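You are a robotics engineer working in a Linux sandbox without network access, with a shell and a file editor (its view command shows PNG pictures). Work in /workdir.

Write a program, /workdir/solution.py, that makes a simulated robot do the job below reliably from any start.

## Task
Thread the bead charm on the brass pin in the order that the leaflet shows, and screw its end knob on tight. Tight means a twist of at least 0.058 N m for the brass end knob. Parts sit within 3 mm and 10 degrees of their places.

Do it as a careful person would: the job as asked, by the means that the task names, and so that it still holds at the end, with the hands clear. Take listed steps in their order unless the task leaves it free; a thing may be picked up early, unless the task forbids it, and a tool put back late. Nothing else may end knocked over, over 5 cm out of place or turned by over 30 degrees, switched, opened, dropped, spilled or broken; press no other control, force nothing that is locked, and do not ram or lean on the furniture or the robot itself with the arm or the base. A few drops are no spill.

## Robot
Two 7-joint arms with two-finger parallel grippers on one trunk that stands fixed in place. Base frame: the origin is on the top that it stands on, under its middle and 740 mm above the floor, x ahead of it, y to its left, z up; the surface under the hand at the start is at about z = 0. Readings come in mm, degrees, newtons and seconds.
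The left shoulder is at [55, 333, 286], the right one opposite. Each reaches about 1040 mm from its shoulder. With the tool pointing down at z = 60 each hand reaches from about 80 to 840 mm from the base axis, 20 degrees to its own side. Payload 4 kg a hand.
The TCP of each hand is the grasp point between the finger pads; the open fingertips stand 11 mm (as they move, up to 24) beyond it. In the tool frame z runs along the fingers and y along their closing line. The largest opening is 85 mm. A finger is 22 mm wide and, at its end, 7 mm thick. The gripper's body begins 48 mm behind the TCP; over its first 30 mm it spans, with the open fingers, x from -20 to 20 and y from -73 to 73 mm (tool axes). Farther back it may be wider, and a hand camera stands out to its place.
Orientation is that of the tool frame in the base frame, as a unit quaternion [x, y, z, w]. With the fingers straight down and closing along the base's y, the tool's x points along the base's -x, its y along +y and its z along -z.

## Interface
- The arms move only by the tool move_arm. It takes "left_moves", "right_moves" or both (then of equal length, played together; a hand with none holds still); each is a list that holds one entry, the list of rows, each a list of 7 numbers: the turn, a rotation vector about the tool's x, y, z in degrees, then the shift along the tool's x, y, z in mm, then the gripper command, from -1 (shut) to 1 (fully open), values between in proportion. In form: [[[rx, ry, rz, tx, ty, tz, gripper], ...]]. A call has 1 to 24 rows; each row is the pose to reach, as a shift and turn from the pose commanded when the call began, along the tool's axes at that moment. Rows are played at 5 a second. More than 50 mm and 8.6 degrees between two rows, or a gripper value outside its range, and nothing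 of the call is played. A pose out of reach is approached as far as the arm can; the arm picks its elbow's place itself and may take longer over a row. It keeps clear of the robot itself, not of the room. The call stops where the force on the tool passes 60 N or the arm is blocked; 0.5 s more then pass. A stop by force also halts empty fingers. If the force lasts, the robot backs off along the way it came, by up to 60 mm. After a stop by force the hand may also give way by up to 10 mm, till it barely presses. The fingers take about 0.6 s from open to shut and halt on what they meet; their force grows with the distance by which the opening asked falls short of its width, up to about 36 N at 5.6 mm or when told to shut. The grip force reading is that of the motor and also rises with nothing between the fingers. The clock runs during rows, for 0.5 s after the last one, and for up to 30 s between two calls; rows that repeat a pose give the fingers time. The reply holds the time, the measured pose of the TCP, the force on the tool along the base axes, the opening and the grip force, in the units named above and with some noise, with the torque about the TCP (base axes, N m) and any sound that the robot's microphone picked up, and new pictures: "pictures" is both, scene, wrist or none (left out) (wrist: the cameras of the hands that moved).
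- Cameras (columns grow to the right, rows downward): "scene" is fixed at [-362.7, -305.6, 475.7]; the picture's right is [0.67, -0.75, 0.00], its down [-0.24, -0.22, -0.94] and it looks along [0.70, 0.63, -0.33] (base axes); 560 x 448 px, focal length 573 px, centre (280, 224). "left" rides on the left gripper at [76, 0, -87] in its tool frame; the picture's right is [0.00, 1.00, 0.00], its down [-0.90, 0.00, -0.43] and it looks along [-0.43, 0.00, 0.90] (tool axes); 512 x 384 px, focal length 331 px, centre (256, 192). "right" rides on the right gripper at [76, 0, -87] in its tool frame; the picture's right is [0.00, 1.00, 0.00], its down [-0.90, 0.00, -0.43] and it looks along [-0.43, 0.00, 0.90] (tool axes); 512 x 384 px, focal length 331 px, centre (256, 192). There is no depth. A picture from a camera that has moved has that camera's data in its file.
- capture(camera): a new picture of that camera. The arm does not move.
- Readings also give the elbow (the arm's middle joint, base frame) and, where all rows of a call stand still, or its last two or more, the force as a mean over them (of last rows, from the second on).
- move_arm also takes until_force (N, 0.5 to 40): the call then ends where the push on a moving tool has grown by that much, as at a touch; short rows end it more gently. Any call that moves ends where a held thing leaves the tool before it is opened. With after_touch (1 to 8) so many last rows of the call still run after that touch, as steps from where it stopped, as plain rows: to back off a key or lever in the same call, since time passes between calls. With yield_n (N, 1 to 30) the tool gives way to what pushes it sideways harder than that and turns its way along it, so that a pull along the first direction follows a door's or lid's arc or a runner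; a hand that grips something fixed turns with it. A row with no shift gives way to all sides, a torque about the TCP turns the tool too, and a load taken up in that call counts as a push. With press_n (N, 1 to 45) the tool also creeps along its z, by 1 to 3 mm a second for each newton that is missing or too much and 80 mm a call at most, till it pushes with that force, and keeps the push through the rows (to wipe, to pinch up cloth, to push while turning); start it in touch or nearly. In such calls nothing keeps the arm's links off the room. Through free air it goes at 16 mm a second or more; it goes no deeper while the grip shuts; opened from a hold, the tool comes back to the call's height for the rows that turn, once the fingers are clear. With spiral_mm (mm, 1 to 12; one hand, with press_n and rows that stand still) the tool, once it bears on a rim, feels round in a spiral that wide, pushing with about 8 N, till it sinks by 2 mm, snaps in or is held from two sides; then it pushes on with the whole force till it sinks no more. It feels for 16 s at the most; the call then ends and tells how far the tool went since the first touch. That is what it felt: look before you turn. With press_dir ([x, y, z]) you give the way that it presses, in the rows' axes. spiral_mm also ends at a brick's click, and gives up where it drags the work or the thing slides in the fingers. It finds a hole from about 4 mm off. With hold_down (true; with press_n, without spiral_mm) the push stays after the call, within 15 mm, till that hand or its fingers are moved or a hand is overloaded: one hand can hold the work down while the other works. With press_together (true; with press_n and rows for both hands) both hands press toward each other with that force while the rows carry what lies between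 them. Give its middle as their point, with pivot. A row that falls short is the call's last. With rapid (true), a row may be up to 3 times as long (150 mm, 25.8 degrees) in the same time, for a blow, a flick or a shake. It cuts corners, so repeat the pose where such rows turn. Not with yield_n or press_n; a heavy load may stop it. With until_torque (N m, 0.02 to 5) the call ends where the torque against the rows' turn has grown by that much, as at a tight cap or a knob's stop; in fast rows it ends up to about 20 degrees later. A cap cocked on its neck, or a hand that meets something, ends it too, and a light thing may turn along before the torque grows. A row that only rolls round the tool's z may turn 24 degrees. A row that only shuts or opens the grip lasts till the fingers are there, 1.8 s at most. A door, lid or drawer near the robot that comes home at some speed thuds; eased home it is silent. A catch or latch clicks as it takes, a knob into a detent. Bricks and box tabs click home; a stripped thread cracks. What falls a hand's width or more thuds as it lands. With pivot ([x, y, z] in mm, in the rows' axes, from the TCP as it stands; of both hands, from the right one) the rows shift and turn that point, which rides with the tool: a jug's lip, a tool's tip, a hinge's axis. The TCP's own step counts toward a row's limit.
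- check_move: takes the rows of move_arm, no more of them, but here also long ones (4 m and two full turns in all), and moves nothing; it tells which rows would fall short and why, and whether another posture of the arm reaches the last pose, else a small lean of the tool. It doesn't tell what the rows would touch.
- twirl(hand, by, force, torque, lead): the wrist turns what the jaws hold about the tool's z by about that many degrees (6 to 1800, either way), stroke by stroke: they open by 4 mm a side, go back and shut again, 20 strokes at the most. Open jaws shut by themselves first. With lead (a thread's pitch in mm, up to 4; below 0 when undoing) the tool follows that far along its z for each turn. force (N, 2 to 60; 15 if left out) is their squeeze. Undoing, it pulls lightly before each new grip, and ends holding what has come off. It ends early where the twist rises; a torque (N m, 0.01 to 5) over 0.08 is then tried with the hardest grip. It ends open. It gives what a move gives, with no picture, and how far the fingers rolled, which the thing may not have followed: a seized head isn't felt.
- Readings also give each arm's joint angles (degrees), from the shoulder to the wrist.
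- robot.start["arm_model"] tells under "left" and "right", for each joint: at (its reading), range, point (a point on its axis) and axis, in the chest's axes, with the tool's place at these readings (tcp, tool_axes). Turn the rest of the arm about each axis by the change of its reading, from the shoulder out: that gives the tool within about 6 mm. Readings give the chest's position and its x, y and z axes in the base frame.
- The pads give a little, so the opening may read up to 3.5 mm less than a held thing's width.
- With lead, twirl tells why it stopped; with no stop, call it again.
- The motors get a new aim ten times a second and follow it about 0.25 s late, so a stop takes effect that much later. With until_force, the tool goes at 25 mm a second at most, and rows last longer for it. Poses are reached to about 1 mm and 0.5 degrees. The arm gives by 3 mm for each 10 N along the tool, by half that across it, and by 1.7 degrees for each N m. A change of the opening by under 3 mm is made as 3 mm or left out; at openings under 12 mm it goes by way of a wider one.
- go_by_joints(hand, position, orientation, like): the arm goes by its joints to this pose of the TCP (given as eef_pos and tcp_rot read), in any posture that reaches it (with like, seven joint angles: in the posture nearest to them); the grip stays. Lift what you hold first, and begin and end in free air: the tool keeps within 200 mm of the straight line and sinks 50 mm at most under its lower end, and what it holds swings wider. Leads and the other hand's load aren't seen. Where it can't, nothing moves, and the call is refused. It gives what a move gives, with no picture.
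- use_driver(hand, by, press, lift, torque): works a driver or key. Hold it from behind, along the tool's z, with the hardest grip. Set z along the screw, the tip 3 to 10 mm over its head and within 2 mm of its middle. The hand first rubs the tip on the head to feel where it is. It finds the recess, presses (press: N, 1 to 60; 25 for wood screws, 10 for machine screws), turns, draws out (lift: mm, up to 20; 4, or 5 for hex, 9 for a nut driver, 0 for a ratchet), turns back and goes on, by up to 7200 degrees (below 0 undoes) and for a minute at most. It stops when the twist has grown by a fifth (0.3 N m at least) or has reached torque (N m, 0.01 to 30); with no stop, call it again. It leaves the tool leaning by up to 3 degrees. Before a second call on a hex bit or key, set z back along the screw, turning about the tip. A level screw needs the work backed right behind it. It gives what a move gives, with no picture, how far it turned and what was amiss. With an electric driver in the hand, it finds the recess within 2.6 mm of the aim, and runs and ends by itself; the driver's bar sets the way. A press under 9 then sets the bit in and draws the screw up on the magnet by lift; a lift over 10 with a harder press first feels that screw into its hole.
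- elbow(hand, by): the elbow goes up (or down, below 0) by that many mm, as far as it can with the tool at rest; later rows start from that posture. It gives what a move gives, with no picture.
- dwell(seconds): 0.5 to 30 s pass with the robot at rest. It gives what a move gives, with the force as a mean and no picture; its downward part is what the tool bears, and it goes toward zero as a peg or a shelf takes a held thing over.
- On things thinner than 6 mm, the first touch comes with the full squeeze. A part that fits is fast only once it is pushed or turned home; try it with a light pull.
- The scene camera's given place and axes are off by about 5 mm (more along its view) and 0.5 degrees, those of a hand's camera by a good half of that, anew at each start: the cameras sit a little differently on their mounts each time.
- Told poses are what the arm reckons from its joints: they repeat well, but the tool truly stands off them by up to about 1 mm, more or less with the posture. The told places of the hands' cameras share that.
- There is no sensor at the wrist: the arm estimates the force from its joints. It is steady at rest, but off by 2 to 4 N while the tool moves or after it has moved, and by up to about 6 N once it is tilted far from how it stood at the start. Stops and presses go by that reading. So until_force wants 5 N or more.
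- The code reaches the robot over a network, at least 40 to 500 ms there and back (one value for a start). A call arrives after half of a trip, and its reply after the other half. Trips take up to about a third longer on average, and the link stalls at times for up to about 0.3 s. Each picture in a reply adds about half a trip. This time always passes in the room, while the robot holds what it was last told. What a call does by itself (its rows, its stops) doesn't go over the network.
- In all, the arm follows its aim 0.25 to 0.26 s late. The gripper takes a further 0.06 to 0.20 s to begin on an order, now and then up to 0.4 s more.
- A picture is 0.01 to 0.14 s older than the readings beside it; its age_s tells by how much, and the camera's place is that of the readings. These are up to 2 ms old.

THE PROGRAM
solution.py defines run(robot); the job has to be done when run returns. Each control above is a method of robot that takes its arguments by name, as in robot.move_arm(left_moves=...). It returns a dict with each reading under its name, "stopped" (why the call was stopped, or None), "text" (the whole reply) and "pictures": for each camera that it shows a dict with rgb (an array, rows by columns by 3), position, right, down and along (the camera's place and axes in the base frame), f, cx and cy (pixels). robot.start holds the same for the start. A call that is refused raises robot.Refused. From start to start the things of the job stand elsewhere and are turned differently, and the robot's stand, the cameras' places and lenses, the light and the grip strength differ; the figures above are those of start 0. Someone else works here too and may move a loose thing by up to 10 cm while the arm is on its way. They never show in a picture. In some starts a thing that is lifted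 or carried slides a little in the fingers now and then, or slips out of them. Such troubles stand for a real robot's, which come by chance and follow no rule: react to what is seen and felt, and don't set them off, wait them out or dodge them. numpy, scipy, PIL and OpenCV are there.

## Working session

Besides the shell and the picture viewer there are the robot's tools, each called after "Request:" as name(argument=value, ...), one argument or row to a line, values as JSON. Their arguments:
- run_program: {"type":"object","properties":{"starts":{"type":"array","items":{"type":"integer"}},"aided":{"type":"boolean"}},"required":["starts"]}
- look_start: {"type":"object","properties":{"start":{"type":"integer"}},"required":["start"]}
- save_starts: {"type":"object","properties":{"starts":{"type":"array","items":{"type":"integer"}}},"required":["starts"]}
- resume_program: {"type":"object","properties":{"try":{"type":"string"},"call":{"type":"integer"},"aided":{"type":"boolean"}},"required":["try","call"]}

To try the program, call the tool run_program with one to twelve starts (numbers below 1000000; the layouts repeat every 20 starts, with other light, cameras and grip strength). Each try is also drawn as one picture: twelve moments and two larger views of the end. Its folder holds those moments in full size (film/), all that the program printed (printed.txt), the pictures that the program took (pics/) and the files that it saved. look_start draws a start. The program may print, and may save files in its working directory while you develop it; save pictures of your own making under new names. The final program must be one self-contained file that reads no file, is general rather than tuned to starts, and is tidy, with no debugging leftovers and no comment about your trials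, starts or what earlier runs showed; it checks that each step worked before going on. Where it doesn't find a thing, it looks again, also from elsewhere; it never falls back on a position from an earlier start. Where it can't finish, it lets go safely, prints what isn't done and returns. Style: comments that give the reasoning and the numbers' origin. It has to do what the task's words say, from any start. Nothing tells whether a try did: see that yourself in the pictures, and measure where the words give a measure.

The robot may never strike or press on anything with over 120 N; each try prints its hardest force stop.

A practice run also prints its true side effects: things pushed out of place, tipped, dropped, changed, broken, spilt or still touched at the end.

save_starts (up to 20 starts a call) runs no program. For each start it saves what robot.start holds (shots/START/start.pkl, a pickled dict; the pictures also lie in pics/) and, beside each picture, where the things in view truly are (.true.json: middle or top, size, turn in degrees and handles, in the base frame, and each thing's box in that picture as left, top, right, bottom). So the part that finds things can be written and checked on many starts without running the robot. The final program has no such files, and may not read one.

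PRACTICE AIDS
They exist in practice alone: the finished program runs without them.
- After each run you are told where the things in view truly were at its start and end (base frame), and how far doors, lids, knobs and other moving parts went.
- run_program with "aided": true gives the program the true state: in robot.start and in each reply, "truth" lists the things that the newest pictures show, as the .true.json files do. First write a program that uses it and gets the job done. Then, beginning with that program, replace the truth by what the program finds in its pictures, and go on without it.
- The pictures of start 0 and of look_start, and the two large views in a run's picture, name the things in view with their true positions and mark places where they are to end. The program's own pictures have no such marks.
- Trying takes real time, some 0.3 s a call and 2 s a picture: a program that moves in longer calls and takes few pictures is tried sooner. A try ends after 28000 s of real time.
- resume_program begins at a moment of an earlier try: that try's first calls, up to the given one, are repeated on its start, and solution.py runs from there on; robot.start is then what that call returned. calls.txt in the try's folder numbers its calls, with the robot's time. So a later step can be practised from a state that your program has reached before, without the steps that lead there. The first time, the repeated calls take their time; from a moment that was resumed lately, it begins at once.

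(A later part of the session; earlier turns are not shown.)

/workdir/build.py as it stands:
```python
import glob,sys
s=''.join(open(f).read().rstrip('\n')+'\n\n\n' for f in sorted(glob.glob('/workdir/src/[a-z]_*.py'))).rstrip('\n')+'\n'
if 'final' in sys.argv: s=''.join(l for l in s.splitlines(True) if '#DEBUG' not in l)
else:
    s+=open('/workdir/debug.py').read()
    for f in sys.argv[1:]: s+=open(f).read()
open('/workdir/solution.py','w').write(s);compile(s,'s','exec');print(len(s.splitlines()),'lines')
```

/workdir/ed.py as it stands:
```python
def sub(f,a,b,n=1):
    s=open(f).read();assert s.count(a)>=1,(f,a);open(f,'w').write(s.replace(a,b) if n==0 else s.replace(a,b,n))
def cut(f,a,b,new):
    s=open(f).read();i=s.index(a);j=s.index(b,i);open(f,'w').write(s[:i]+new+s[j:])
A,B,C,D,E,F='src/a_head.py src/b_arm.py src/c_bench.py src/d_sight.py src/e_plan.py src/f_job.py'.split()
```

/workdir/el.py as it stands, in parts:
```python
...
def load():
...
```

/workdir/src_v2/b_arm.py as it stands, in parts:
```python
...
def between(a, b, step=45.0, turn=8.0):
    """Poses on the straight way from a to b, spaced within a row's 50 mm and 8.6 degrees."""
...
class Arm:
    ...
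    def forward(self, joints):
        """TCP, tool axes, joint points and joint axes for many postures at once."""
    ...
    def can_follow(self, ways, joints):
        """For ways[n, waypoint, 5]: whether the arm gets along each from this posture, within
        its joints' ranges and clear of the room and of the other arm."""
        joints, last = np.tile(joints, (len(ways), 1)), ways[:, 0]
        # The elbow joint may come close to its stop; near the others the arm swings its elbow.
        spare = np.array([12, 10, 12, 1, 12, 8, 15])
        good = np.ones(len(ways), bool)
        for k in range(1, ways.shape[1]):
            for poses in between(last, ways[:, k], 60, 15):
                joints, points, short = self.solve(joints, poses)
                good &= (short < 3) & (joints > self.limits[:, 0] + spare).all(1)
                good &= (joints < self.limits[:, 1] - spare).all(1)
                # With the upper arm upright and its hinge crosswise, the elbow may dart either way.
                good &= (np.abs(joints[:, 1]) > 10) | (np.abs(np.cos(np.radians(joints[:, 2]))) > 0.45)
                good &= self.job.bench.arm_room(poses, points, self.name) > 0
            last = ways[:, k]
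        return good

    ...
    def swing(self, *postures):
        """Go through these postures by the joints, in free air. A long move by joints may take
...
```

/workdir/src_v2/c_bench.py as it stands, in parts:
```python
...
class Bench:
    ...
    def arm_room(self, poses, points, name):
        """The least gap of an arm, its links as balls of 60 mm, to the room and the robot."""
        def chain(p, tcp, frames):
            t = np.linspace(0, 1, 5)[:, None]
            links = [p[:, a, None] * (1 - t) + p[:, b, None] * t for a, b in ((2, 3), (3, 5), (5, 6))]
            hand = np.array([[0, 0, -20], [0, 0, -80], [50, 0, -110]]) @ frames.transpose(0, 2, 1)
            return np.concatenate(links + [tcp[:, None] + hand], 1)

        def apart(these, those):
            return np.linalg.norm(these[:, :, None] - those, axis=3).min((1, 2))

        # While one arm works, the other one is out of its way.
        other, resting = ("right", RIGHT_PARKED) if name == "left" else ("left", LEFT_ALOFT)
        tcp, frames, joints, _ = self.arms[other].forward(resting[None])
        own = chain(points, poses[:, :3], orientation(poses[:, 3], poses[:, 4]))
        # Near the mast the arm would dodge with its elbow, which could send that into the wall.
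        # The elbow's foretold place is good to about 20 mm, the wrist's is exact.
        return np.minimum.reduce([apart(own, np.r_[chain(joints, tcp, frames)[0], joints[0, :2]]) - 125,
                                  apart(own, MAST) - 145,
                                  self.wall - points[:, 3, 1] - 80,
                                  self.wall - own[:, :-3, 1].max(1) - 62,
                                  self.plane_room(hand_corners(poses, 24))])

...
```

```bash
cd /workdir && python3 - <<'E'
from ed import *
sub(B,"""        joints, last = np.tile(joints, (len(ways), 1)), ways[:, 0]
""","""        bench, elbow = self.job.bench, self.forward(joints[None])[2][0, 3, 1]
        joints, last = np.tile(joints, (len(ways), 1)), ways[:, 0]
""")
sub(B,"between(last, ways[:, k], 60, 15)","between(last, ways[:, k])")
sub(B,"""                good &= self.job.bench.arm_room(poses, points, self.name) > 0
""","""                good &= bench.arm_room(poses, points, self.name) > 0
                # The elbow is 60 mm thick. Its foretold place is good to 20 mm and a fifth of its swing.
                good &= points[:, 3, 1] + np.maximum(points[:, 3, 1] - elbow, 0) / 5 < bench.wall - 80
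""")
sub(C,"""        # The elbow's foretold place is good to about 20 mm, the wrist's is exact.
""","")
sub(C,"""                                  self.wall - points[:, 3, 1] - 80,
""","")
sub(B,"The elbow is 60 mm thick. Its foretold place is good to 20 mm and a fifth of its swing.","The elbow's radius is 60 mm; its place is foretold to 20 and a fifth of its swing.")
E
OMP_NUM_THREADS=1 OPENBLAS_NUM_THREADS=1 timeout 570 python3 stress.py 3 | grep -v '^\['
```

```text
15 2 {'hover': 94, 'carry': 95, 'search': 83, 'hop': 112} unreachable 0 looks missed 0 hops 45
7 0 {'hover': 90, 'carry': 94, 'search': 84, 'hop': 112} unreachable 0 looks missed 0 hops 25
0 2 {'hover': 87, 'carry': 88, 'search': 84, 'hop': 112} unreachable 0 looks missed 0 hops 31
12 1 {'hover': 87, 'carry': 86, 'search': 85, 'hop': 112} unreachable 0 looks missed 0 hops 40
18 1 {'hover': 96, 'carry': 95, 'search': 85, 'hop': 98} unreachable 0 looks missed 0 hops 31
19 2 {'hover': 89, 'carry': 93, 'search': 85, 'hop': 102} unreachable 0 looks missed 0 hops 48
12 0 {'hover': 87, 'carry': 86, 'search': 87, 'hop': 112} unreachable 0 looks missed 0 hops 40
15 0 {'hover': 92, 'carry': 93, 'search': 86, 'hop': 98} unreachable 0 looks missed 0 hops 24
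14 2 {'hover': 91, 'carry': 86, 'search': 92, 'hop': 106} unreachable 0 looks missed 0 hops 29
0 0 {'hover': 87, 'carry': 88, 'search': 93, 'hop': 115} unreachable 0 looks missed 0 hops 45
14 0 {'hover': 103, 'carry': 103, 'search': 87} unreachable 0 looks missed 0 hops 15
0 1 {'hover': 87, 'carry': 88, 'search': 105, 'hop': 112} unreachable 0 looks missed 0 hops 31
14 1 {'hover': 103, 'carry': 100, 'search': 87, 'hop': 112} unreachable 0 looks missed 0 hops 25
9 2 {'hover': 104, 'carry': 103, 'search': 87, 'hop': 112} unreachable 0 looks missed 0 hops 41
unreachable [] missed 0 hops 2023 429 s
```

```bash
cd /workdir && for s in 1010 1011; do echo == $s; ls runs/030_start$s/pics | grep png | tr '\n' ' '; echo; python3 - <<E
import json,glob
for f in sorted(glob.glob('runs/030_start$s/pics/*_left.json'))[6:26]:
    d=json.load(open(f));print(f[-13:-5],[round(x) for x in d['position']],end='; ')
print()
E
done; awk 'NR>=50 && NR<=100' runs/030_start1010/calls.txt | tr '\n' ';'; echo; awk 'NR>=90 && NR<=140' runs/030_start1011/calls.txt | tr '\n' ';'; cat mont.py
```

```text
== 1010
000_left.png 000_right.png 000_scene.png 023_left.png 026_left.png 028_left.png 033_left.png 036_left.png 039_left.png 051_left.png 052_right.png 054_left.png 055_right.png 063_right.png 067_left.png 074_left.png 084_left.png 085_right.png 092_right.png 095_left.png 105_left.png 106_right.png 113_right.png 116_left.png 125_left.png 126_right.png 135_right.png 147_left.png 149_left.png 159_left.png 160_right.png 169_right.png 173_left.png 181_left.png 182_right.png 189_right.png 192_left.png 201_left.png 202_right.png 211_right.png 215_left.png 228_left.png 238_left.png 239_right.png 290_right.png 
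039_left [210, 56, 158]; 051_left [318, 258, 296]; 054_left [318, 258, 301]; 067_left [307, 322, 158]; 074_left [296, 328, 152]; 084_left [318, 263, 286]; 095_left [465, 179, 157]; 105_left [319, 255, 292]; 116_left [418, 313, 158]; 125_left [319, 257, 293]; 147_left [379, 302, 120]; 149_left [439, 298, 130]; 159_left [318, 282, 264]; 173_left [326, 21, 158]; 181_left [318, 255, 293]; 192_left [517, 182, 157]; 201_left [319, 257, 295]; 215_left [470, 163, 120]; 228_left [284, -79, 156]; 238_left [319, 257, 294]; 
== 1011
000_left.png 000_right.png 000_scene.png 024_left.png 027_left.png 029_left.png 033_left.png 035_left.png 038_left.png 050_left.png 051_right.png 059_right.png 064_left.png 075_left.png 076_right.png 086_right.png 090_left.png 099_left.png 100_right.png 109_right.png 113_left.png 121_left.png 129_left.png 132_left.png 135_left.png 145_left.png 146_right.png 155_right.png 159_left.png 169_left.png 170_right.png 178_right.png 181_left.png 190_left.png 191_right.png 197_right.png 202_left.png 212_left.png 213_right.png 221_right.png 225_left.png 233_left.png 234_right.png 287_right.png 
038_left [298, -104, 158]; 050_left [320, 258, 296]; 064_left [371, 309, 100]; 075_left [322, 300, 237]; 090_left [405, 300, 158]; 099_left [322, 258, 293]; 113_left [420, 281, 157]; 121_left [381, 215, 442]; 129_left [413, 183, 440]; 132_left [381, 150, 441]; 135_left [390, 141, 158]; 145_left [321, 258, 294]; 159_left [297, 359, 120]; 169_left [322, 290, 257]; 181_left [433, 234, 158]; 190_left [322, 259, 293]; 202_left [402, 311, 137]; 212_left [321, 278, 275]; 225_left [222, 22, 158]; 233_left [321, 258, 295]; 
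50 147.8 s capture;51 150.8 s move_arm;52 153.3 s move_arm;53 154.8 s move_arm;54 157.8 s move_arm;55 161.5 s move_arm;56 161.9 s capture;57 165.6 s move_arm;58 168.0 s move_arm;59 169.7 s move_arm;60 171.3 s move_arm;61 174.8 s move_arm;62 176.0 s move_arm;63 179.5 s move_arm;64 179.9 s capture;65 180.6 s capture;66 182.2 s move_arm;67 185.0 s move_arm;68 188.4 s move_arm;69 190.5 s move_arm;70 192.1 s move_arm;71 192.6 s capture;72 196.9 s move_arm;73 200.0 s move_arm;74 200.5 s capture;75 203.4 s move_arm;76 205.5 s move_arm;77 207.3 s move_arm;78 208.8 s move_arm;79 211.9 s move_arm;80 213.1 s move_arm;81 216.6 s move_arm;82 217.2 s capture;83 217.9 s capture;84 219.5 s move_arm;85 222.2 s move_arm;86 225.6 s move_arm;87 227.4 s move_arm;88 229.1 s move_arm;89 229.5 s capture;90 233.7 s move_arm;91 236.8 s move_arm;92 237.3 s capture;93 240.6 s move_arm;94 242.8 s move_arm;95 244.5 s move_arm;96 246.1 s move_arm;97 249.1 s move_arm;98 250.3 s move_arm;99 253.2 s move_arm;100 253.7 s capture;
90 204.7 s capture;91 207.3 s move_arm;92 209.3 s move_arm;93 210.8 s move_arm;94 212.0 s move_arm;95 213.7 s move_arm;96 216.5 s move_arm;97 216.7 s capture;98 218.6 s go_by_joints;99 221.5 s go_by_joints;100 224.4 s go_by_joints;101 227.3 s go_by_joints;102 229.6 s go_by_joints;103 231.6 s move_arm;104 231.7 s capture;105 236.5 s move_arm;106 238.1 s move_arm;107 238.3 s capture;108 258.0 s move_arm;109 258.1 s capture;110 260.9 s move_arm;111 263.0 s move_arm;112 264.4 s move_arm;113 265.9 s move_arm;114 270.6 s move_arm;115 273.4 s move_arm;116 274.3 s move_arm;117 276.9 s move_arm;118 277.0 s capture;119 277.2 s capture;120 278.4 s move_arm;121 279.2 s move_arm;122 280.1 s move_arm;123 282.5 s move_arm;124 285.4 s move_arm;125 286.8 s move_arm;126 288.1 s move_arm;127 288.2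 s capture;128 291.2 s move_arm;129 296.0 s move_arm;130 298.7 s move_arm;131 298.9 s capture;132 301.7 s move_arm;133 303.8 s move_arm;134 305.2 s move_arm;135 306.4 s move_arm;136 311.1 s move_arm;137 311.9 s move_arm;138 312.8 s move_arm;139 316.0 s move_arm;140 316.1 s capture;import sys, cv2, numpy as np
def mont(files,out,cols,scale=1):
    ims=[cv2.imread(f) if isinstance(f,str) else f for f in files]
    h=max(i.shape[0] for i in ims); w=max(i.shape[1] for i in ims)
    rows=(len(ims)+cols-1)//cols
    M=np.zeros((rows*h,cols*w,3),np.uint8)
    for k,i in enumerate(ims):
        M[k//cols*h:k//cols*h+i.shape[0],k%cols*w:k%cols*w+i.shape[1]]=i
    if scale!=1: M=cv2.resize(M,None,fx=scale,fy=scale,interpolation=cv2.INTER_CUBIC if scale>1 else cv2.INTER_AREA)
    cv2.imwrite(out,M)
if __name__=='__main__':
    mont(sys.argv[4:],sys.argv[1],int(sys.argv[2]),float(sys.argv[3]))
def crop(f,x,y,r=40,s=6):
    im=cv2.imread(f) if isinstance(f,str) else f
    im=cv2.copyMakeBorder(im,r,r,r,r,cv2.BORDER_CONSTANT)
    x=int(round(x));y=int(round(y))
    return cv2.resize(im[y:y+2*r,x:x+2*r],None,fx=s,fy=s,interpolation=cv2.INTER_CUBIC)
def bright(im,g=0.6): return (255*(im/255.)**g).astype(np.uint8)
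```

```bash
cd /workdir && python3 mont.py v/m.png 3 1 runs/030_start1010/pics/067_left.png runs/030_start1010/pics/074_left.png runs/030_start1010/pics/084_left.png runs/030_start1011/pics/113_left.png runs/030_start1011/pics/121_left.png runs/030_start1011/pics/135_left.png
```

```text
(no output)
```

View /workdir/v/m.png

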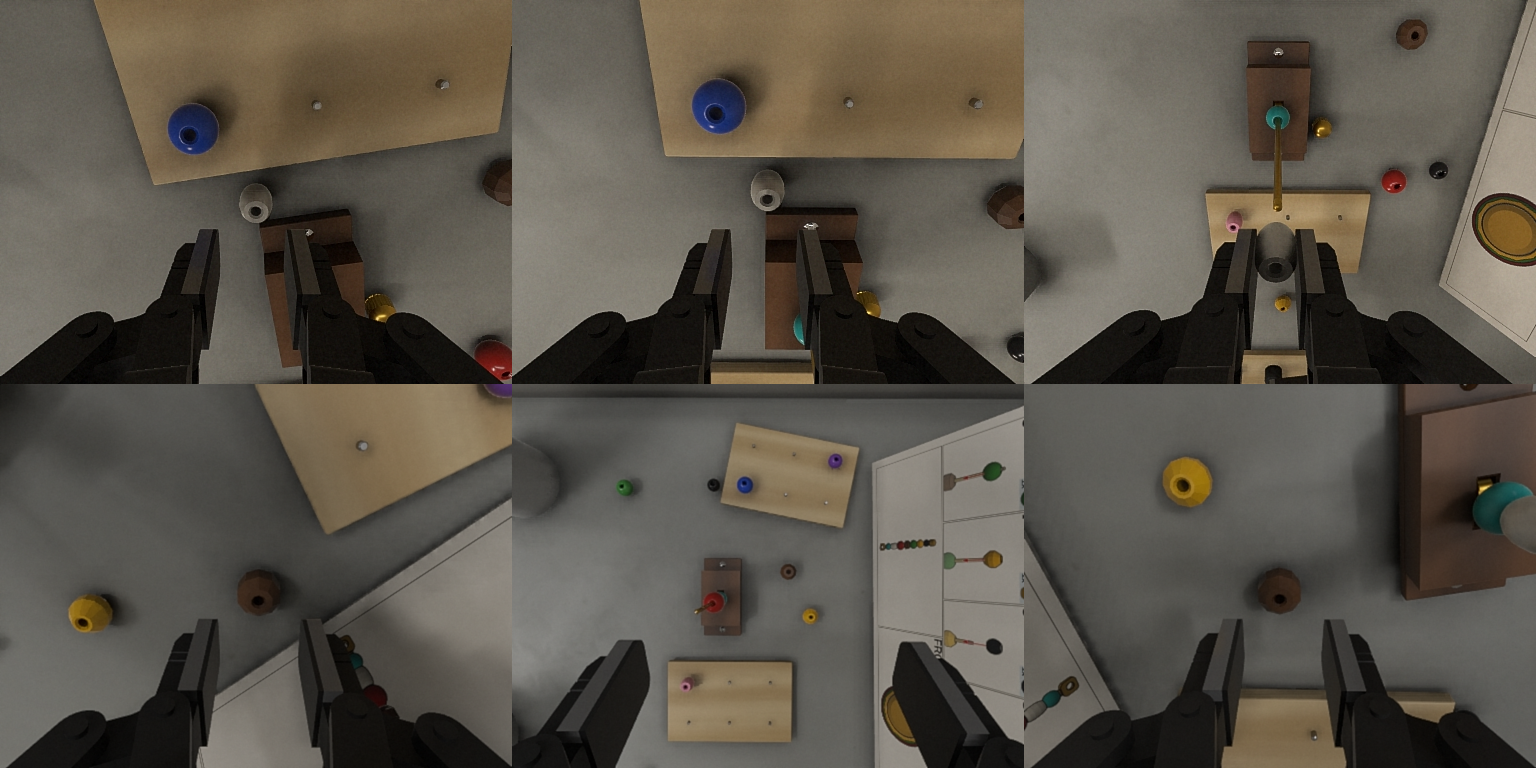

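```bash
cd /workdir && python3 build.py
```

```text
1600 lines
```

Request:
run_program(
  starts=[2000,2001,2003,2004,2006,2007,2008,2009,2012,2015,2016,2018],
)

```text
start 2000: the program ran to its end; ended at 578 s after 231 calls; force stops 0; side effects: none; picture: runs/037_start2000/film.png
truly, at the start (base frame, mm): large turquoise bead middle [187.0, 131.0, 8.0], turned 49.0 degrees; large china bead middle [322.0, 401.0, 10.0], turned 69.0 degrees; large agate bead middle [473.0, 78.0, 11.0], turned 89.0 degrees; large walnut bead middle [264.0, 217.0, 9.0], turned 175.0 degrees; large jade bead middle [260.0, 174.0, 10.0], turned 163.0 degrees; large amber bead middle [193.0, 242.0, 9.0], turned -79.0 degrees; large obsidian bead middle [220.0, 369.0, 7.0], turned -82.0 degrees; brass end knob middle [472.0, 113.0, 8.0], turned 148.0 degrees; large glass bead middle [278.0, 292.0, 21.0], turned -90.0 degrees; large amethyst bead middle [382.0, 344.0, 19.0], turned -90.0 degrees; bead board middle [330.0, 318.0, 8.0], turned -90.0 degrees; brass bead pin middle [320.0, 183.0, 86.0], turned -90.0 degrees; large quartz bead middle [278.0, 74.0, 21.0], turned -90.0 degrees; bead board middle [330.0, 48.0, 8.0], turned -90.0 degrees; leaflet middle [613.0, 144.0, 133.0], turned -93.0 degrees; bobbin spindle middle [315.0, -186.0, 47.0], turned -90.0 degrees
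truly, at the end (base frame, mm): large turquoise bead middle [320.0, 183.0, 37.0], turned -134.0 degrees; large china bead middle [320.0, 182.0, 55.0], turned -116.0 degrees; large agate bead middle [320.0, 182.0, 76.0], turned 89.0 degrees; large walnut bead middle [320.0, 182.0, 95.0], turned 161.0 degrees; large jade bead middle [320.0, 183.0, 114.0], turned 32.0 degrees; large amber bead middle [320.0, 183.0, 132.0], turned 2.0 degrees; large obsidian bead middle [320.0, 183.0, 149.0], turned 40.0 degrees; brass end knob middle [320.0, 183.0, 165.0], turned 101.0 degrees; leaflet middle [613.0, 144.0, 133.0], turned -93.0 degrees; brass bead pin middle [320.0, 183.0, 86.0], turned -88.0 degrees; crank handle middle [315.0, -232.0, 40.0], turned -90.0 degrees; drive wheel middle [421.0, -232.0, 26.0], turned -90.0 degrees; large amethyst bead middle [382.0, 344.0, 19.0], turned -90.0 degrees; bobbin spindle middle [315.0, -186.0, 47.0], turned -90.0 degrees; bead board middle [330.0, 318.0, 8.0], turned -90.0 degrees; large glass bead middle [278.0, 292.0, 21.0], turned -90.0 degrees
The leaflet shows: turquoise bead, china bead, agate bead, walnut bead, jade bead, amber bead, obsidian bead, end knob
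The charm is threaded and its knob is tight.

start 2001: the program ran to its end; ended at 592 s after 241 calls; force stops 0; side effects: none; picture: runs/037_start2001/film.png
truly, at the start (base frame, mm): large turquoise bead middle [278.0, 126.0, 19.0], turned 140.0 degrees; large china bead middle [315.0, 451.0, 10.0], turned -76.0 degrees; large agate bead middle [476.0, 147.0, 11.0], turned 32.0 degrees; large walnut bead middle [333.0, 405.0, 21.0], turned 50.0 degrees; large jade bead middle [414.0, 184.0, 10.0], turned 85.0 degrees; large amber bead middle [230.0, 234.0, 9.0], turned 179.0 degrees; large obsidian bead middle [300.0, 297.0, 7.0], turned 150.0 degrees; brass end knob middle [433.0, 113.0, 8.0], turned 41.0 degrees; large amethyst bead middle [382.0, 394.0, 19.0], turned -90.0 degrees; brass bead pin middle [320.0, 233.0, 86.0], turned -90.0 degrees; bead board middle [330.0, 368.0, 8.0], turned -90.0 degrees; large glass bead middle [278.0, 342.0, 21.0], turned -90.0 degrees; bead board middle [275.0, 66.0, 8.0], turned -59.0 degrees; bobbin spindle middle [315.0, -136.0, 47.0], turned -90.0 degrees; large quartz bead middle [217.0, 61.0, 21.0], turned -59.0 degrees; leaflet middle [628.0, 242.0, 133.0], turned -90.0 degrees
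truly, at the end (base frame, mm): large turquoise bead middle [320.0, 233.0, 37.0], turned -63.0 degrees; large china bead middle [320.0, 233.0, 55.0], turned 102.0 degrees; large agate bead middle [320.0, 233.0, 76.0], turned 25.0 degrees; large walnut bead middle [320.0, 232.0, 95.0], turned -157.0 degrees; large jade bead middle [320.0, 233.0, 114.0], turned 83.0 degrees; large amber bead middle [320.0, 233.0, 132.0], turned 22.0 degrees; large obsidian bead middle [320.0, 233.0, 149.0], turned 162.0 degrees; brass end knob middle [320.0, 233.0, 165.0], turned -15.0 degrees; brass bead pin middle [320.0, 233.0, 86.0], turned -90.0 degrees; leaflet middle [628.0, 242.0, 133.0], turned -90.0 degrees; spooler parts board middle [355.0, -182.0, 12.0], turned -90.0 degrees; large amethyst bead middle [382.0, 394.0, 19.0], turned -90.0 degrees; large glass bead middle [278.0, 342.0, 21.0], turned -90.0 degrees; bead board middle [330.0, 368.0, 8.0], turned -90.0 degrees; bead board middle [275.0, 66.0, 8.0], turned -59.0 degrees; large quartz bead middle [217.0, 61.0, 21.0], turned -59.0 degrees
The leaflet shows: turquoise bead, china bead, agate bead, walnut bead, jade bead, amber bead, obsidian bead, end knob
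The charm is threaded and its knob is tight.

start 2003: the program ran to its end; ended at 601 s after 247 calls; force stops 0; side effects: none; picture: runs/037_start2003/film.png
truly, at the start (base frame, mm): large turquoise bead middle [326.0, 62.0, 19.0], turned -174.0 degrees; large china bead middle [375.0, 341.0, 21.0], turned -177.0 degrees; large agate bead middle [202.0, 104.0, 11.0], turned 72.0 degrees; large walnut bead middle [258.0, 436.0, 9.0], turned 1.0 degrees; large jade bead middle [465.0, 162.0, 10.0], turned 147.0 degrees; large amber bead middle [365.0, 239.0, 9.0], turned -19.0 degrees; large obsidian bead middle [467.0, 325.0, 7.0], turned -106.0 degrees; brass end knob middle [195.0, 200.0, 8.0], turned -154.0 degrees; brass bead pin middle [320.0, 233.0, 86.0], turned -90.0 degrees; large glass bead middle [258.0, 334.0, 21.0], turned -87.0 degrees; bobbin spindle middle [315.0, -136.0, 47.0], turned -90.0 degrees; bead board middle [339.0, 75.0, 8.0], turned -92.0 degrees; large quartz bead middle [288.0, 103.0, 21.0], turned -92.0 degrees; large amethyst bead middle [360.0, 391.0, 19.0], turned -87.0 degrees; crank handle middle [315.0, -182.0, 40.0], turned -90.0 degrees; bead board middle [309.0, 363.0, 8.0], turned -87.0 degrees
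truly, at the end (base frame, mm): large turquoise bead middle [320.0, 233.0, 37.0], turned -31.0 degrees; large china bead middle [320.0, 233.0, 55.0], turned -106.0 degrees; large agate bead middle [321.0, 234.0, 76.0], turned 84.0 degrees; large walnut bead middle [321.0, 234.0, 95.0], turned 155.0 degrees; large jade bead middle [320.0, 233.0, 114.0], turned 150.0 degrees; large amber bead middle [320.0, 233.0, 132.0], turned 75.0 degrees; large obsidian bead middle [320.0, 233.0, 149.0], turned -103.0 degrees; brass end knob middle [320.0, 233.0, 165.0], turned -92.0 degrees; leaflet middle [617.0, 155.0, 133.0], turned -89.0 degrees; brass bead pin middle [320.0, 233.0, 86.0], turned -90.0 degrees; crank handle middle [315.0, -182.0, 40.0], turned -90.0 degrees; drive wheel middle [421.0, -182.0, 26.0], turned -90.0 degrees; bare white bobbin middle [315.0, -228.0, 33.0], turned -90.0 degrees; large quartz bead middle [288.0, 103.0, 21.0], turned -92.0 degrees; bead board middle [339.0, 75.0, 8.0], turned -92.0 degrees; bobbin spindle middle [315.0, -136.0, 47.0], turned -90.0 degrees
The leaflet shows: turquoise bead, china bead, agate bead, walnut bead, jade bead, amber bead, obsidian bead, end knob
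The charm is threaded and its knob is tight.

start 2004: the program ran to its end; ended at 779 s after 284 calls; force stops 0; side effects: none; picture: runs/037_start2004/film.png
truly, at the start (base frame, mm): large turquoise bead middle [222.0, -30.0, 8.0], turned 31.0 degrees; large china bead middle [397.0, 195.0, 10.0], turned 41.0 degrees; large agate bead middle [266.0, 414.0, 11.0], turned -52.0 degrees; large walnut bead middle [335.0, 205.0, 9.0], turned -54.0 degrees; large jade bead middle [295.0, 243.0, 10.0], turned -125.0 degrees; large amber bead middle [292.0, 123.0, 9.0], turned 31.0 degrees; large obsidian bead middle [407.0, 349.0, 7.0], turned 28.0 degrees; brass end knob middle [237.0, -71.0, 8.0], turned -167.0 degrees; brass bead pin middle [270.0, 183.0, 86.0], turned -90.0 degrees; large glass bead middle [205.0, 269.0, 21.0], turned -74.0 degrees; large amethyst bead middle [291.0, 347.0, 19.0], turned -74.0 degrees; bead board middle [248.0, 308.0, 8.0], turned -74.0 degrees; leaflet middle [535.0, 174.0, 133.0], turned -90.0 degrees; bead board middle [252.0, 60.0, 8.0], turned -92.0 degrees; large quartz bead middle [201.0, 87.0, 21.0], turned -92.0 degrees; bobbin spindle middle [265.0, -186.0, 47.0], turned -90.0 degrees
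truly, at the end (base frame, mm): large turquoise bead middle [270.0, 183.0, 37.0], turned -148.0 degrees; large china bead middle [270.0, 183.0, 55.0], turned -132.0 degrees; large agate bead middle [270.0, 183.0, 76.0], turned 110.0 degrees; large walnut bead middle [270.0, 183.0, 95.0], turned -10.0 degrees; large jade bead middle [270.0, 183.0, 114.0], turned -117.0 degrees; large amber bead middle [270.0, 183.0, 132.0], turned -151.0 degrees; large obsidian bead middle [270.0, 183.0, 149.0], turned -32.0 degrees; brass end knob middle [270.0, 183.0, 165.0], turned 161.0 degrees; leaflet middle [535.0, 174.0, 133.0], turned -90.0 degrees; brass bead pin middle [270.0, 183.0, 86.0], turned -90.0 degrees; drive wheel middle [371.0, -232.0, 26.0], turned -90.0 degrees; bobbin spindle middle [265.0, -186.0, 47.0], turned -90.0 degrees; large amethyst bead middle [291.0, 347.0, 19.0], turned -74.0 degrees; spooler parts board middle [305.0, -232.0, 12.0], turned -90.0 degrees; bead board middle [248.0, 308.0, 8.0], turned -74.0 degrees; bead board middle [252.0, 60.0, 8.0], turned -92.0 degrees
The leaflet shows: turquoise bead, china bead, agate bead, walnut bead, jade bead, amber bead, obsidian bead, end knob
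The charm is threaded and its knob is tight.

start 2006: the program ran to its end; ended at 902 s after 328 calls; force stops 0; side effects: none; picture: runs/037_start2006/film.png
truly, at the start (base frame, mm): large turquoise bead middle [186.0, 305.0, 8.0], turned -14.0 degrees; large china bead middle [242.0, 354.0, 10.0], turned -146.0 degrees; large agate bead middle [175.0, 431.0, 11.0], turned -81.0 degrees; large walnut bead middle [323.0, 497.0, 9.0], turned 135.0 degrees; large jade bead middle [342.0, 233.0, 10.0], turned 82.0 degrees; large amber bead middle [401.0, 113.0, 9.0], turned 146.0 degrees; large obsidian bead middle [305.0, 244.0, 7.0], turned -177.0 degrees; brass end knob middle [429.0, 292.0, 8.0], turned 99.0 degrees; leaflet middle [565.0, 270.0, 133.0], turned -93.0 degrees; large amethyst bead middle [332.0, 444.0, 19.0], turned -90.0 degrees; bead board middle [280.0, 148.0, 8.0], turned -90.0 degrees; brass bead pin middle [270.0, 283.0, 86.0], turned -90.0 degrees; large glass bead middle [228.0, 392.0, 21.0], turned -90.0 degrees; bead board middle [280.0, 418.0, 8.0], turned -90.0 degrees; drive wheel middle [371.0, -132.0, 26.0], turned -90.0 degrees; large quartz bead middle [228.0, 174.0, 21.0], turned -90.0 degrees
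truly, at the end (base frame, mm): large turquoise bead middle [270.0, 283.0, 37.0], turned 145.0 degrees; large china bead middle [270.0, 282.0, 55.0], turned -79.0 degrees; large agate bead middle [270.0, 282.0, 76.0], turned 22.0 degrees; large walnut bead middle [270.0, 283.0, 95.0], turned -57.0 degrees; large jade bead middle [270.0, 283.0, 114.0], turned -136.0 degrees; large amber bead middle [270.0, 282.0, 132.0], turned 147.0 degrees; large obsidian bead middle [270.0, 282.0, 149.0], turned -105.0 degrees; brass end knob middle [270.0, 283.0, 165.0], turned 41.0 degrees; leaflet middle [565.0, 270.0, 133.0], turned -93.0 degrees; brass bead pin middle [270.0, 283.0, 86.0], turned -89.0 degrees; bead board middle [280.0, 148.0, 8.0], turned -90.0 degrees; drive wheel middle [371.0, -132.0, 26.0], turned -90.0 degrees; leaflet middle [569.0, -387.0, 133.0], turned -90.0 degrees; large quartz bead middle [228.0, 174.0, 21.0], turned -90.0 degrees; spooler parts board middle [305.0, -132.0, 12.0], turned -90.0 degrees; bobbin spindle middle [265.0, -86.0, 47.0], turned -90.0 degrees
The leaflet shows: turquoise bead, china bead, agate bead, walnut bead, jade bead, amber bead, obsidian bead, end knob
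china bead: it is not to be seen on the bench
The charm is threaded and its knob is tight.

start 2007: the program ran to its end; ended at 559 s after 232 calls; force stops 0; side effects: none; picture: runs/037_start2007/film.png
truly, at the start (base frame, mm): large turquoise bead middle [339.0, -23.0, 8.0], turned 139.0 degrees; large china bead middle [444.0, 178.0, 10.0], turned 78.0 degrees; large agate bead middle [186.0, 264.0, 11.0], turned -123.0 degrees; large walnut bead middle [227.0, 319.0, 9.0], turned -153.0 degrees; large jade bead middle [222.0, 72.0, 10.0], turned -63.0 degrees; large amber bead middle [466.0, 69.0, 9.0], turned -99.0 degrees; large obsidian bead middle [368.0, 218.0, 7.0], turned 173.0 degrees; brass end knob middle [194.0, -24.0, 8.0], turned -50.0 degrees; brass bead pin middle [320.0, 183.0, 86.0], turned -90.0 degrees; large quartz bead middle [301.0, 82.0, 21.0], turned -92.0 degrees; bead board middle [352.0, 54.0, 8.0], turned -92.0 degrees; large glass bead middle [278.0, 292.0, 21.0], turned -90.0 degrees; leaflet middle [623.0, 180.0, 133.0], turned -92.0 degrees; bobbin spindle middle [315.0, -186.0, 47.0], turned -90.0 degrees; bead board middle [330.0, 318.0, 8.0], turned -90.0 degrees; large amethyst bead middle [382.0, 344.0, 19.0], turned -90.0 degrees
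truly, at the end (base frame, mm): large turquoise bead middle [320.0, 184.0, 37.0], turned -48.0 degrees; large china bead middle [320.0, 183.0, 55.0], turned 83.0 degrees; large agate bead middle [320.0, 183.0, 76.0], turned -11.0 degrees; large walnut bead middle [321.0, 183.0, 95.0], turned -63.0 degrees; large jade bead middle [320.0, 183.0, 114.0], turned -63.0 degrees; large amber bead middle [320.0, 183.0, 132.0], turned -136.0 degrees; large obsidian bead middle [320.0, 183.0, 149.0], turned -100.0 degrees; brass end knob middle [320.0, 183.0, 165.0], turned -87.0 degrees; leaflet middle [623.0, 180.0, 133.0], turned -92.0 degrees; brass bead pin middle [320.0, 183.0, 86.0], turned -90.0 degrees; crank handle middle [315.0, -232.0, 40.0], turned -90.0 degrees; drive wheel middle [421.0, -232.0, 26.0], turned -90.0 degrees; large amethyst bead middle [382.0, 344.0, 19.0], turned -90.0 degrees; bobbin spindle middle [315.0, -186.0, 47.0], turned -90.0 degrees; bare white bobbin middle [315.0, -278.0, 33.0], turned -90.0 degrees; large quartz bead middle [301.0, 82.0, 21.0], turned -92.0 degrees
The leaflet shows: turquoise bead, china bead, agate bead, walnut bead, jade bead, amber bead, obsidian bead, end knob
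The charm is threaded and its knob is tight.

start 2008: the program ran to its end; ended at 642 s after 251 calls; force stops 0; side effects: none; picture: runs/037_start2008/film.png
truly, at the start (base frame, mm): large turquoise bead middle [409.0, 267.0, 8.0], turned 16.0 degrees; large china bead middle [268.0, 483.0, 21.0], turned -55.0 degrees; large agate bead middle [437.0, 130.0, 11.0], turned 158.0 degrees; large walnut bead middle [471.0, 313.0, 9.0], turned 93.0 degrees; large jade bead middle [461.0, 260.0, 10.0], turned 97.0 degrees; large amber bead middle [230.0, 103.0, 9.0], turned 136.0 degrees; large obsidian bead middle [207.0, 368.0, 7.0], turned -35.0 degrees; brass end knob middle [456.0, 389.0, 8.0], turned 45.0 degrees; bead board middle [330.0, 148.0, 8.0], turned -90.0 degrees; leaflet middle [627.0, 252.0, 133.0], turned -90.0 degrees; large quartz bead middle [278.0, 174.0, 21.0], turned -90.0 degrees; brass bead pin middle [320.0, 283.0, 86.0], turned -90.0 degrees; bobbin spindle middle [315.0, -86.0, 47.0], turned -90.0 degrees; drive wheel middle [421.0, -132.0, 26.0], turned -90.0 degrees; crank handle middle [315.0, -132.0, 40.0], turned -90.0 degrees; spooler parts board middle [355.0, -132.0, 12.0], turned -90.0 degrees
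truly, at the end (base frame, mm): large turquoise bead middle [321.0, 283.0, 37.0], turned -170.0 degrees; large china bead middle [320.0, 282.0, 55.0], turned 101.0 degrees; large agate bead middle [321.0, 283.0, 76.0], turned -136.0 degrees; large walnut bead middle [320.0, 282.0, 95.0], turned 97.0 degrees; large jade bead middle [321.0, 283.0, 114.0], turned 97.0 degrees; large amber bead middle [321.0, 283.0, 132.0], turned -46.0 degrees; large obsidian bead middle [321.0, 282.0, 149.0], turned 13.0 degrees; brass end knob middle [320.0, 283.0, 165.0], turned 5.0 degrees; leaflet middle [627.0, 252.0, 133.0], turned -90.0 degrees; brass bead pin middle [320.0, 283.0, 86.0], turned -90.0 degrees; bead board middle [330.0, 148.0, 8.0], turned -90.0 degrees; large quartz bead middle [278.0, 174.0, 21.0], turned -90.0 degrees; crank handle middle [315.0, -132.0, 40.0], turned -90.0 degrees; bare white bobbin middle [315.0, -178.0, 33.0], turned -90.0 degrees; drive wheel middle [421.0, -132.0, 26.0], turned -90.0 degrees; bobbin spindle middle [315.0, -86.0, 47.0], turned -90.0 degrees
The leaflet shows: turquoise bead, china bead, agate bead, walnut bead, jade bead, amber bead, obsidian bead, end knob
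amber bead: it is not in the fingers, which are 0.0 mm apart
The charm is threaded and its knob is tight.

start 2009: the program ran to its end; ended at 555 s after 220 calls; force stops 0; side effects: none; picture: runs/037_start2009/film.png
truly, at the start (base frame, mm): large turquoise bead middle [332.0, 113.0, 8.0], turned -179.0 degrees; large china bead middle [441.0, 188.0, 10.0], turned -75.0 degrees; large agate bead middle [357.0, 397.0, 11.0], turned 110.0 degrees; large walnut bead middle [458.0, 50.0, 9.0], turned -8.0 degrees; large jade bead middle [216.0, 121.0, 10.0], turned -112.0 degrees; large amber bead middle [449.0, 253.0, 9.0], turned -10.0 degrees; large obsidian bead middle [378.0, 123.0, 7.0], turned 63.0 degrees; brass end knob middle [402.0, 211.0, 8.0], turned -99.0 degrees; large glass bead middle [278.0, 292.0, 21.0], turned -90.0 degrees; brass bead pin middle [320.0, 183.0, 86.0], turned -90.0 degrees; bead board middle [330.0, 318.0, 8.0], turned -90.0 degrees; large amethyst bead middle [382.0, 344.0, 19.0], turned -90.0 degrees; bead board middle [330.0, 48.0, 8.0], turned -90.0 degrees; large quartz bead middle [278.0, 74.0, 21.0], turned -90.0 degrees; leaflet middle [591.0, 167.0, 133.0], turned -90.0 degrees; bobbin spindle middle [315.0, -186.0, 47.0], turned -90.0 degrees
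truly, at the end (base frame, mm): large turquoise bead middle [320.0, 183.0, 37.0], turned 13.0 degrees; large china bead middle [321.0, 183.0, 55.0], turned -80.0 degrees; large agate bead middle [320.0, 183.0, 76.0], turned -90.0 degrees; large walnut bead middle [321.0, 183.0, 95.0], turned 46.0 degrees; large jade bead middle [321.0, 183.0, 114.0], turned -117.0 degrees; large amber bead middle [321.0, 183.0, 132.0], turned -9.0 degrees; large obsidian bead middle [321.0, 183.0, 149.0], turned 74.0 degrees; brass end knob middle [320.0, 183.0, 165.0], turned -131.0 degrees; leaflet middle [591.0, 167.0, 133.0], turned -90.0 degrees; brass bead pin middle [320.0, 183.0, 86.0], turned -89.0 degrees; crank handle middle [315.0, -232.0, 40.0], turned -90.0 degrees; large amethyst bead middle [382.0, 344.0, 19.0], turned -90.0 degrees; drive wheel middle [421.0, -232.0, 26.0], turned -90.0 degrees; bobbin spindle middle [315.0, -186.0, 47.0], turned -90.0 degrees; bead board middle [330.0, 318.0, 8.0], turned -90.0 degrees; large glass bead middle [278.0, 292.0, 21.0], turned -90.0 degrees
The leaflet shows: turquoise bead, china bead, agate bead, walnut bead, jade bead, amber bead, obsidian bead, end knob
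The charm is threaded and its knob is tight.

start 2012: the program ran to its end; ended at 620 s after 249 calls; force stops 0; side effects: none; picture: runs/037_start2012/film.png
truly, at the start (base frame, mm): large turquoise bead middle [374.0, 143.0, 8.0], turned -139.0 degrees; large china bead middle [447.0, 61.0, 10.0], turned 44.0 degrees; large agate bead middle [461.0, 319.0, 11.0], turned -85.0 degrees; large walnut bead middle [370.0, -31.0, 9.0], turned -163.0 degrees; large jade bead middle [258.0, 135.0, 10.0], turned -35.0 degrees; large amber bead middle [224.0, -18.0, 9.0], turned 24.0 degrees; large obsidian bead middle [476.0, 220.0, 7.0], turned -1.0 degrees; brass end knob middle [237.0, 221.0, 8.0], turned 2.0 degrees; bead board middle [330.0, 48.0, 8.0], turned -90.0 degrees; large quartz bead middle [278.0, 74.0, 21.0], turned -90.0 degrees; large glass bead middle [278.0, 292.0, 21.0], turned -90.0 degrees; brass bead pin middle [320.0, 183.0, 86.0], turned -90.0 degrees; large amethyst bead middle [382.0, 344.0, 19.0], turned -90.0 degrees; bead board middle [330.0, 318.0, 8.0], turned -90.0 degrees; bobbin spindle middle [315.0, -186.0, 47.0], turned -90.0 degrees; crank handle middle [315.0, -232.0, 40.0], turned -90.0 degrees
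truly, at the end (base frame, mm): large turquoise bead middle [320.0, 183.0, 37.0], turned -61.0 degrees; large china bead middle [320.0, 183.0, 55.0], turned 46.0 degrees; large agate bead middle [320.0, 183.0, 76.0], turned -80.0 degrees; large walnut bead middle [319.0, 183.0, 95.0], turned -165.0 degrees; large jade bead middle [319.0, 183.0, 114.0], turned 145.0 degrees; large amber bead middle [319.0, 183.0, 132.0], turned 44.0 degrees; large obsidian bead middle [319.0, 183.0, 149.0], turned -6.0 degrees; brass end knob middle [320.0, 183.0, 165.0], turned -156.0 degrees; leaflet middle [613.0, 208.0, 133.0], turned -86.0 degrees; brass bead pin middle [320.0, 183.0, 86.0], turned -91.0 degrees; crank handle middle [315.0, -232.0, 40.0], turned -90.0 degrees; drive wheel middle [421.0, -232.0, 26.0], turned -90.0 degrees; large amethyst bead middle [382.0, 344.0, 19.0], turned -90.0 degrees; bobbin spindle middle [315.0, -186.0, 47.0], turned -90.0 degrees; bead board middle [330.0, 318.0, 8.0], turned -90.0 degrees; large glass bead middle [278.0, 292.0, 21.0], turned -90.0 degrees
The leaflet shows: turquoise bead, china bead, agate bead, walnut bead, jade bead, amber bead, obsidian bead, end knob
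The charm is threaded and its knob is tight.

start 2015: the program ran to its end; ended at 617 s after 234 calls; force stops 0; side effects: none; picture: runs/037_start2015/film.png
truly, at the start (base frame, mm): large turquoise bead middle [258.0, 148.0, 8.0], turned -81.0 degrees; large china bead middle [184.0, 301.0, 10.0], turned -179.0 degrees; large agate bead middle [222.0, 312.0, 11.0], turned -120.0 degrees; large walnut bead middle [206.0, 23.0, 9.0], turned -35.0 degrees; large jade bead middle [458.0, 304.0, 10.0], turned -40.0 degrees; large amber bead middle [214.0, 93.0, 9.0], turned -125.0 degrees; large obsidian bead middle [303.0, 70.0, 7.0], turned -100.0 degrees; brass end knob middle [449.0, 258.0, 8.0], turned 53.0 degrees; large quartz bead middle [316.0, 34.0, 21.0], turned -68.0 degrees; brass bead pin middle [320.0, 183.0, 86.0], turned -90.0 degrees; large glass bead middle [278.0, 292.0, 21.0], turned -90.0 degrees; large amethyst bead middle [382.0, 344.0, 19.0], turned -90.0 degrees; bead board middle [373.0, 29.0, 8.0], turned -68.0 degrees; leaflet middle [605.0, 67.0, 133.0], turned -91.0 degrees; bead board middle [330.0, 318.0, 8.0], turned -90.0 degrees; bobbin spindle middle [315.0, -186.0, 47.0], turned -90.0 degrees
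truly, at the end (base frame, mm): large turquoise bead middle [320.0, 183.0, 37.0], turned 113.0 degrees; large china bead middle [320.0, 183.0, 55.0], turned -94.0 degrees; large agate bead middle [320.0, 182.0, 76.0], turned -42.0 degrees; large walnut bead middle [320.0, 183.0, 95.0], turned -11.0 degrees; large jade bead middle [320.0, 183.0, 114.0], turned -41.0 degrees; large amber bead middle [320.0, 183.0, 132.0], turned -117.0 degrees; large obsidian bead middle [320.0, 183.0, 149.0], turned 62.0 degrees; brass end knob middle [320.0, 183.0, 165.0], turned 16.0 degrees; brass bead pin middle [320.0, 183.0, 86.0], turned -89.0 degrees; leaflet middle [605.0, 67.0, 133.0], turned -91.0 degrees; large amethyst bead middle [382.0, 344.0, 19.0], turned -90.0 degrees; bead board middle [330.0, 318.0, 8.0], turned -90.0 degrees; large glass bead middle [278.0, 292.0, 21.0], turned -90.0 degrees; spooler parts board middle [355.0, -232.0, 12.0], turned -90.0 degrees; bead board middle [373.0, 29.0, 8.0], turned -68.0 degrees; large quartz bead middle [316.0, 34.0, 21.0], turned -68.0 degrees
The leaflet shows: turquoise bead, china bead, agate bead, walnut bead, jade bead, amber bead, obsidian bead, end knob
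The charm is threaded and its knob is tight.

start 2016: the program ran to its end; ended at 629 s after 247 calls; force stops 0; side effects: none; picture: runs/037_start2016/film.png
truly, at the start (base frame, mm): large turquoise bead middle [348.0, 240.0, 8.0], turned -21.0 degrees; large china bead middle [431.0, 172.0, 10.0], turned -113.0 degrees; large agate bead middle [429.0, 116.0, 11.0], turned 151.0 degrees; large walnut bead middle [198.0, 397.0, 20.0], turned -63.0 degrees; large jade bead middle [140.0, 126.0, 10.0], turned -74.0 degrees; large amber bead middle [318.0, -19.0, 9.0], turned 139.0 degrees; large obsidian bead middle [392.0, 408.0, 7.0], turned 178.0 degrees; brass end knob middle [158.0, 27.0, 8.0], turned -154.0 degrees; large amethyst bead middle [261.0, 404.0, 19.0], turned -62.0 degrees; bobbin spindle middle [265.0, -136.0, 47.0], turned -90.0 degrees; bead board middle [284.0, 75.0, 8.0], turned -108.0 degrees; brass bead pin middle [270.0, 233.0, 86.0], turned -90.0 degrees; large quartz bead middle [242.0, 115.0, 21.0], turned -108.0 degrees; crank handle middle [265.0, -182.0, 40.0], turned -90.0 degrees; drive wheel middle [371.0, -182.0, 26.0], turned -90.0 degrees; bead board middle [227.0, 357.0, 8.0], turned -62.0 degrees
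truly, at the end (base frame, mm): large turquoise bead middle [270.0, 233.0, 37.0], turned 116.0 degrees; large china bead middle [270.0, 233.0, 55.0], turned -119.0 degrees; large agate bead middle [270.0, 233.0, 76.0], turned 156.0 degrees; large walnut bead middle [270.0, 233.0, 95.0], turned 17.0 degrees; large jade bead middle [270.0, 233.0, 114.0], turned 79.0 degrees; large amber bead middle [270.0, 233.0, 132.0], turned 135.0 degrees; large obsidian bead middle [270.0, 233.0, 149.0], turned -97.0 degrees; brass end knob middle [270.0, 233.0, 165.0], turned -150.0 degrees; leaflet middle [571.0, 227.0, 133.0], turned -92.0 degrees; brass bead pin middle [270.0, 233.0, 86.0], turned -88.0 degrees; drive wheel middle [371.0, -182.0, 26.0], turned -90.0 degrees; large quartz bead middle [242.0, 115.0, 21.0], turned -108.0 degrees; bead board middle [284.0, 75.0, 8.0], turned -108.0 degrees; bobbin spindle middle [265.0, -136.0, 47.0], turned -90.0 degrees; spooler parts board middle [305.0, -182.0, 12.0], turned -90.0 degrees; large glass bead middle [193.0, 309.0, 21.0], turned -62.0 degrees
The leaflet shows: turquoise bead, china bead, agate bead, walnut bead, jade bead, amber bead, obsidian bead, end knob
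The charm is threaded and its knob is tight.

start 2018: the program ran to its end; ended at 727 s after 291 calls; force stops 0; side effects: none; picture: runs/037_start2018/film.png
truly, at the start (base frame, mm): large turquoise bead middle [185.0, 273.0, 8.0], turned 18.0 degrees; large china bead middle [224.0, 376.0, 10.0], turned 36.0 degrees; large agate bead middle [225.0, 27.0, 11.0], turned -158.0 degrees; large walnut bead middle [443.0, 157.0, 9.0], turned -43.0 degrees; large jade bead middle [242.0, 150.0, 10.0], turned 148.0 degrees; large amber bead middle [227.0, -20.0, 9.0], turned -79.0 degrees; large obsidian bead middle [345.0, 404.0, 7.0], turned 22.0 degrees; brass end knob middle [179.0, 146.0, 8.0], turned 119.0 degrees; large amethyst bead middle [347.0, 336.0, 19.0], turned -83.0 degrees; brass bead pin middle [320.0, 183.0, 86.0], turned -90.0 degrees; large glass bead middle [249.0, 273.0, 21.0], turned -83.0 degrees; large quartz bead middle [278.0, 74.0, 21.0], turned -90.0 degrees; bead board middle [330.0, 48.0, 8.0], turned -90.0 degrees; bead board middle [298.0, 304.0, 8.0], turned -83.0 degrees; bobbin spindle middle [315.0, -186.0, 47.0], turned -90.0 degrees; leaflet middle [610.0, 196.0, 133.0], turned -87.0 degrees
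truly, at the end (base frame, mm): large turquoise bead middle [320.0, 183.0, 37.0], turned 115.0 degrees; large china bead middle [320.0, 182.0, 55.0], turned 173.0 degrees; large agate bead middle [320.0, 183.0, 76.0], turned -65.0 degrees; large walnut bead middle [320.0, 183.0, 95.0], turned -46.0 degrees; large jade bead middle [320.0, 182.0, 114.0], turned 155.0 degrees; large amber bead middle [320.0, 182.0, 132.0], turned -61.0 degrees; large obsidian bead middle [320.0, 182.0, 149.0], turned -161.0 degrees; brass end knob middle [320.0, 183.0, 165.0], turned -31.0 degrees; leaflet middle [610.0, 196.0, 133.0], turned -87.0 degrees; brass bead pin middle [320.0, 183.0, 86.0], turned -90.0 degrees; bobbin spindle middle [315.0, -186.0, 47.0], turned -90.0 degrees; large amethyst bead middle [347.0, 336.0, 19.0], turned -83.0 degrees; spooler parts board middle [355.0, -232.0, 12.0], turned -90.0 degrees; bead board middle [298.0, 304.0, 8.0], turned -83.0 degrees; large quartz bead middle [278.0, 74.0, 21.0], turned -90.0 degrees; bead board middle [330.0, 48.0, 8.0], turned -90.0 degrees
The leaflet shows: turquoise bead, china bead, agate bead, walnut bead, jade bead, amber bead, obsidian bead, end knob
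The charm is threaded and its knob is tight.
```

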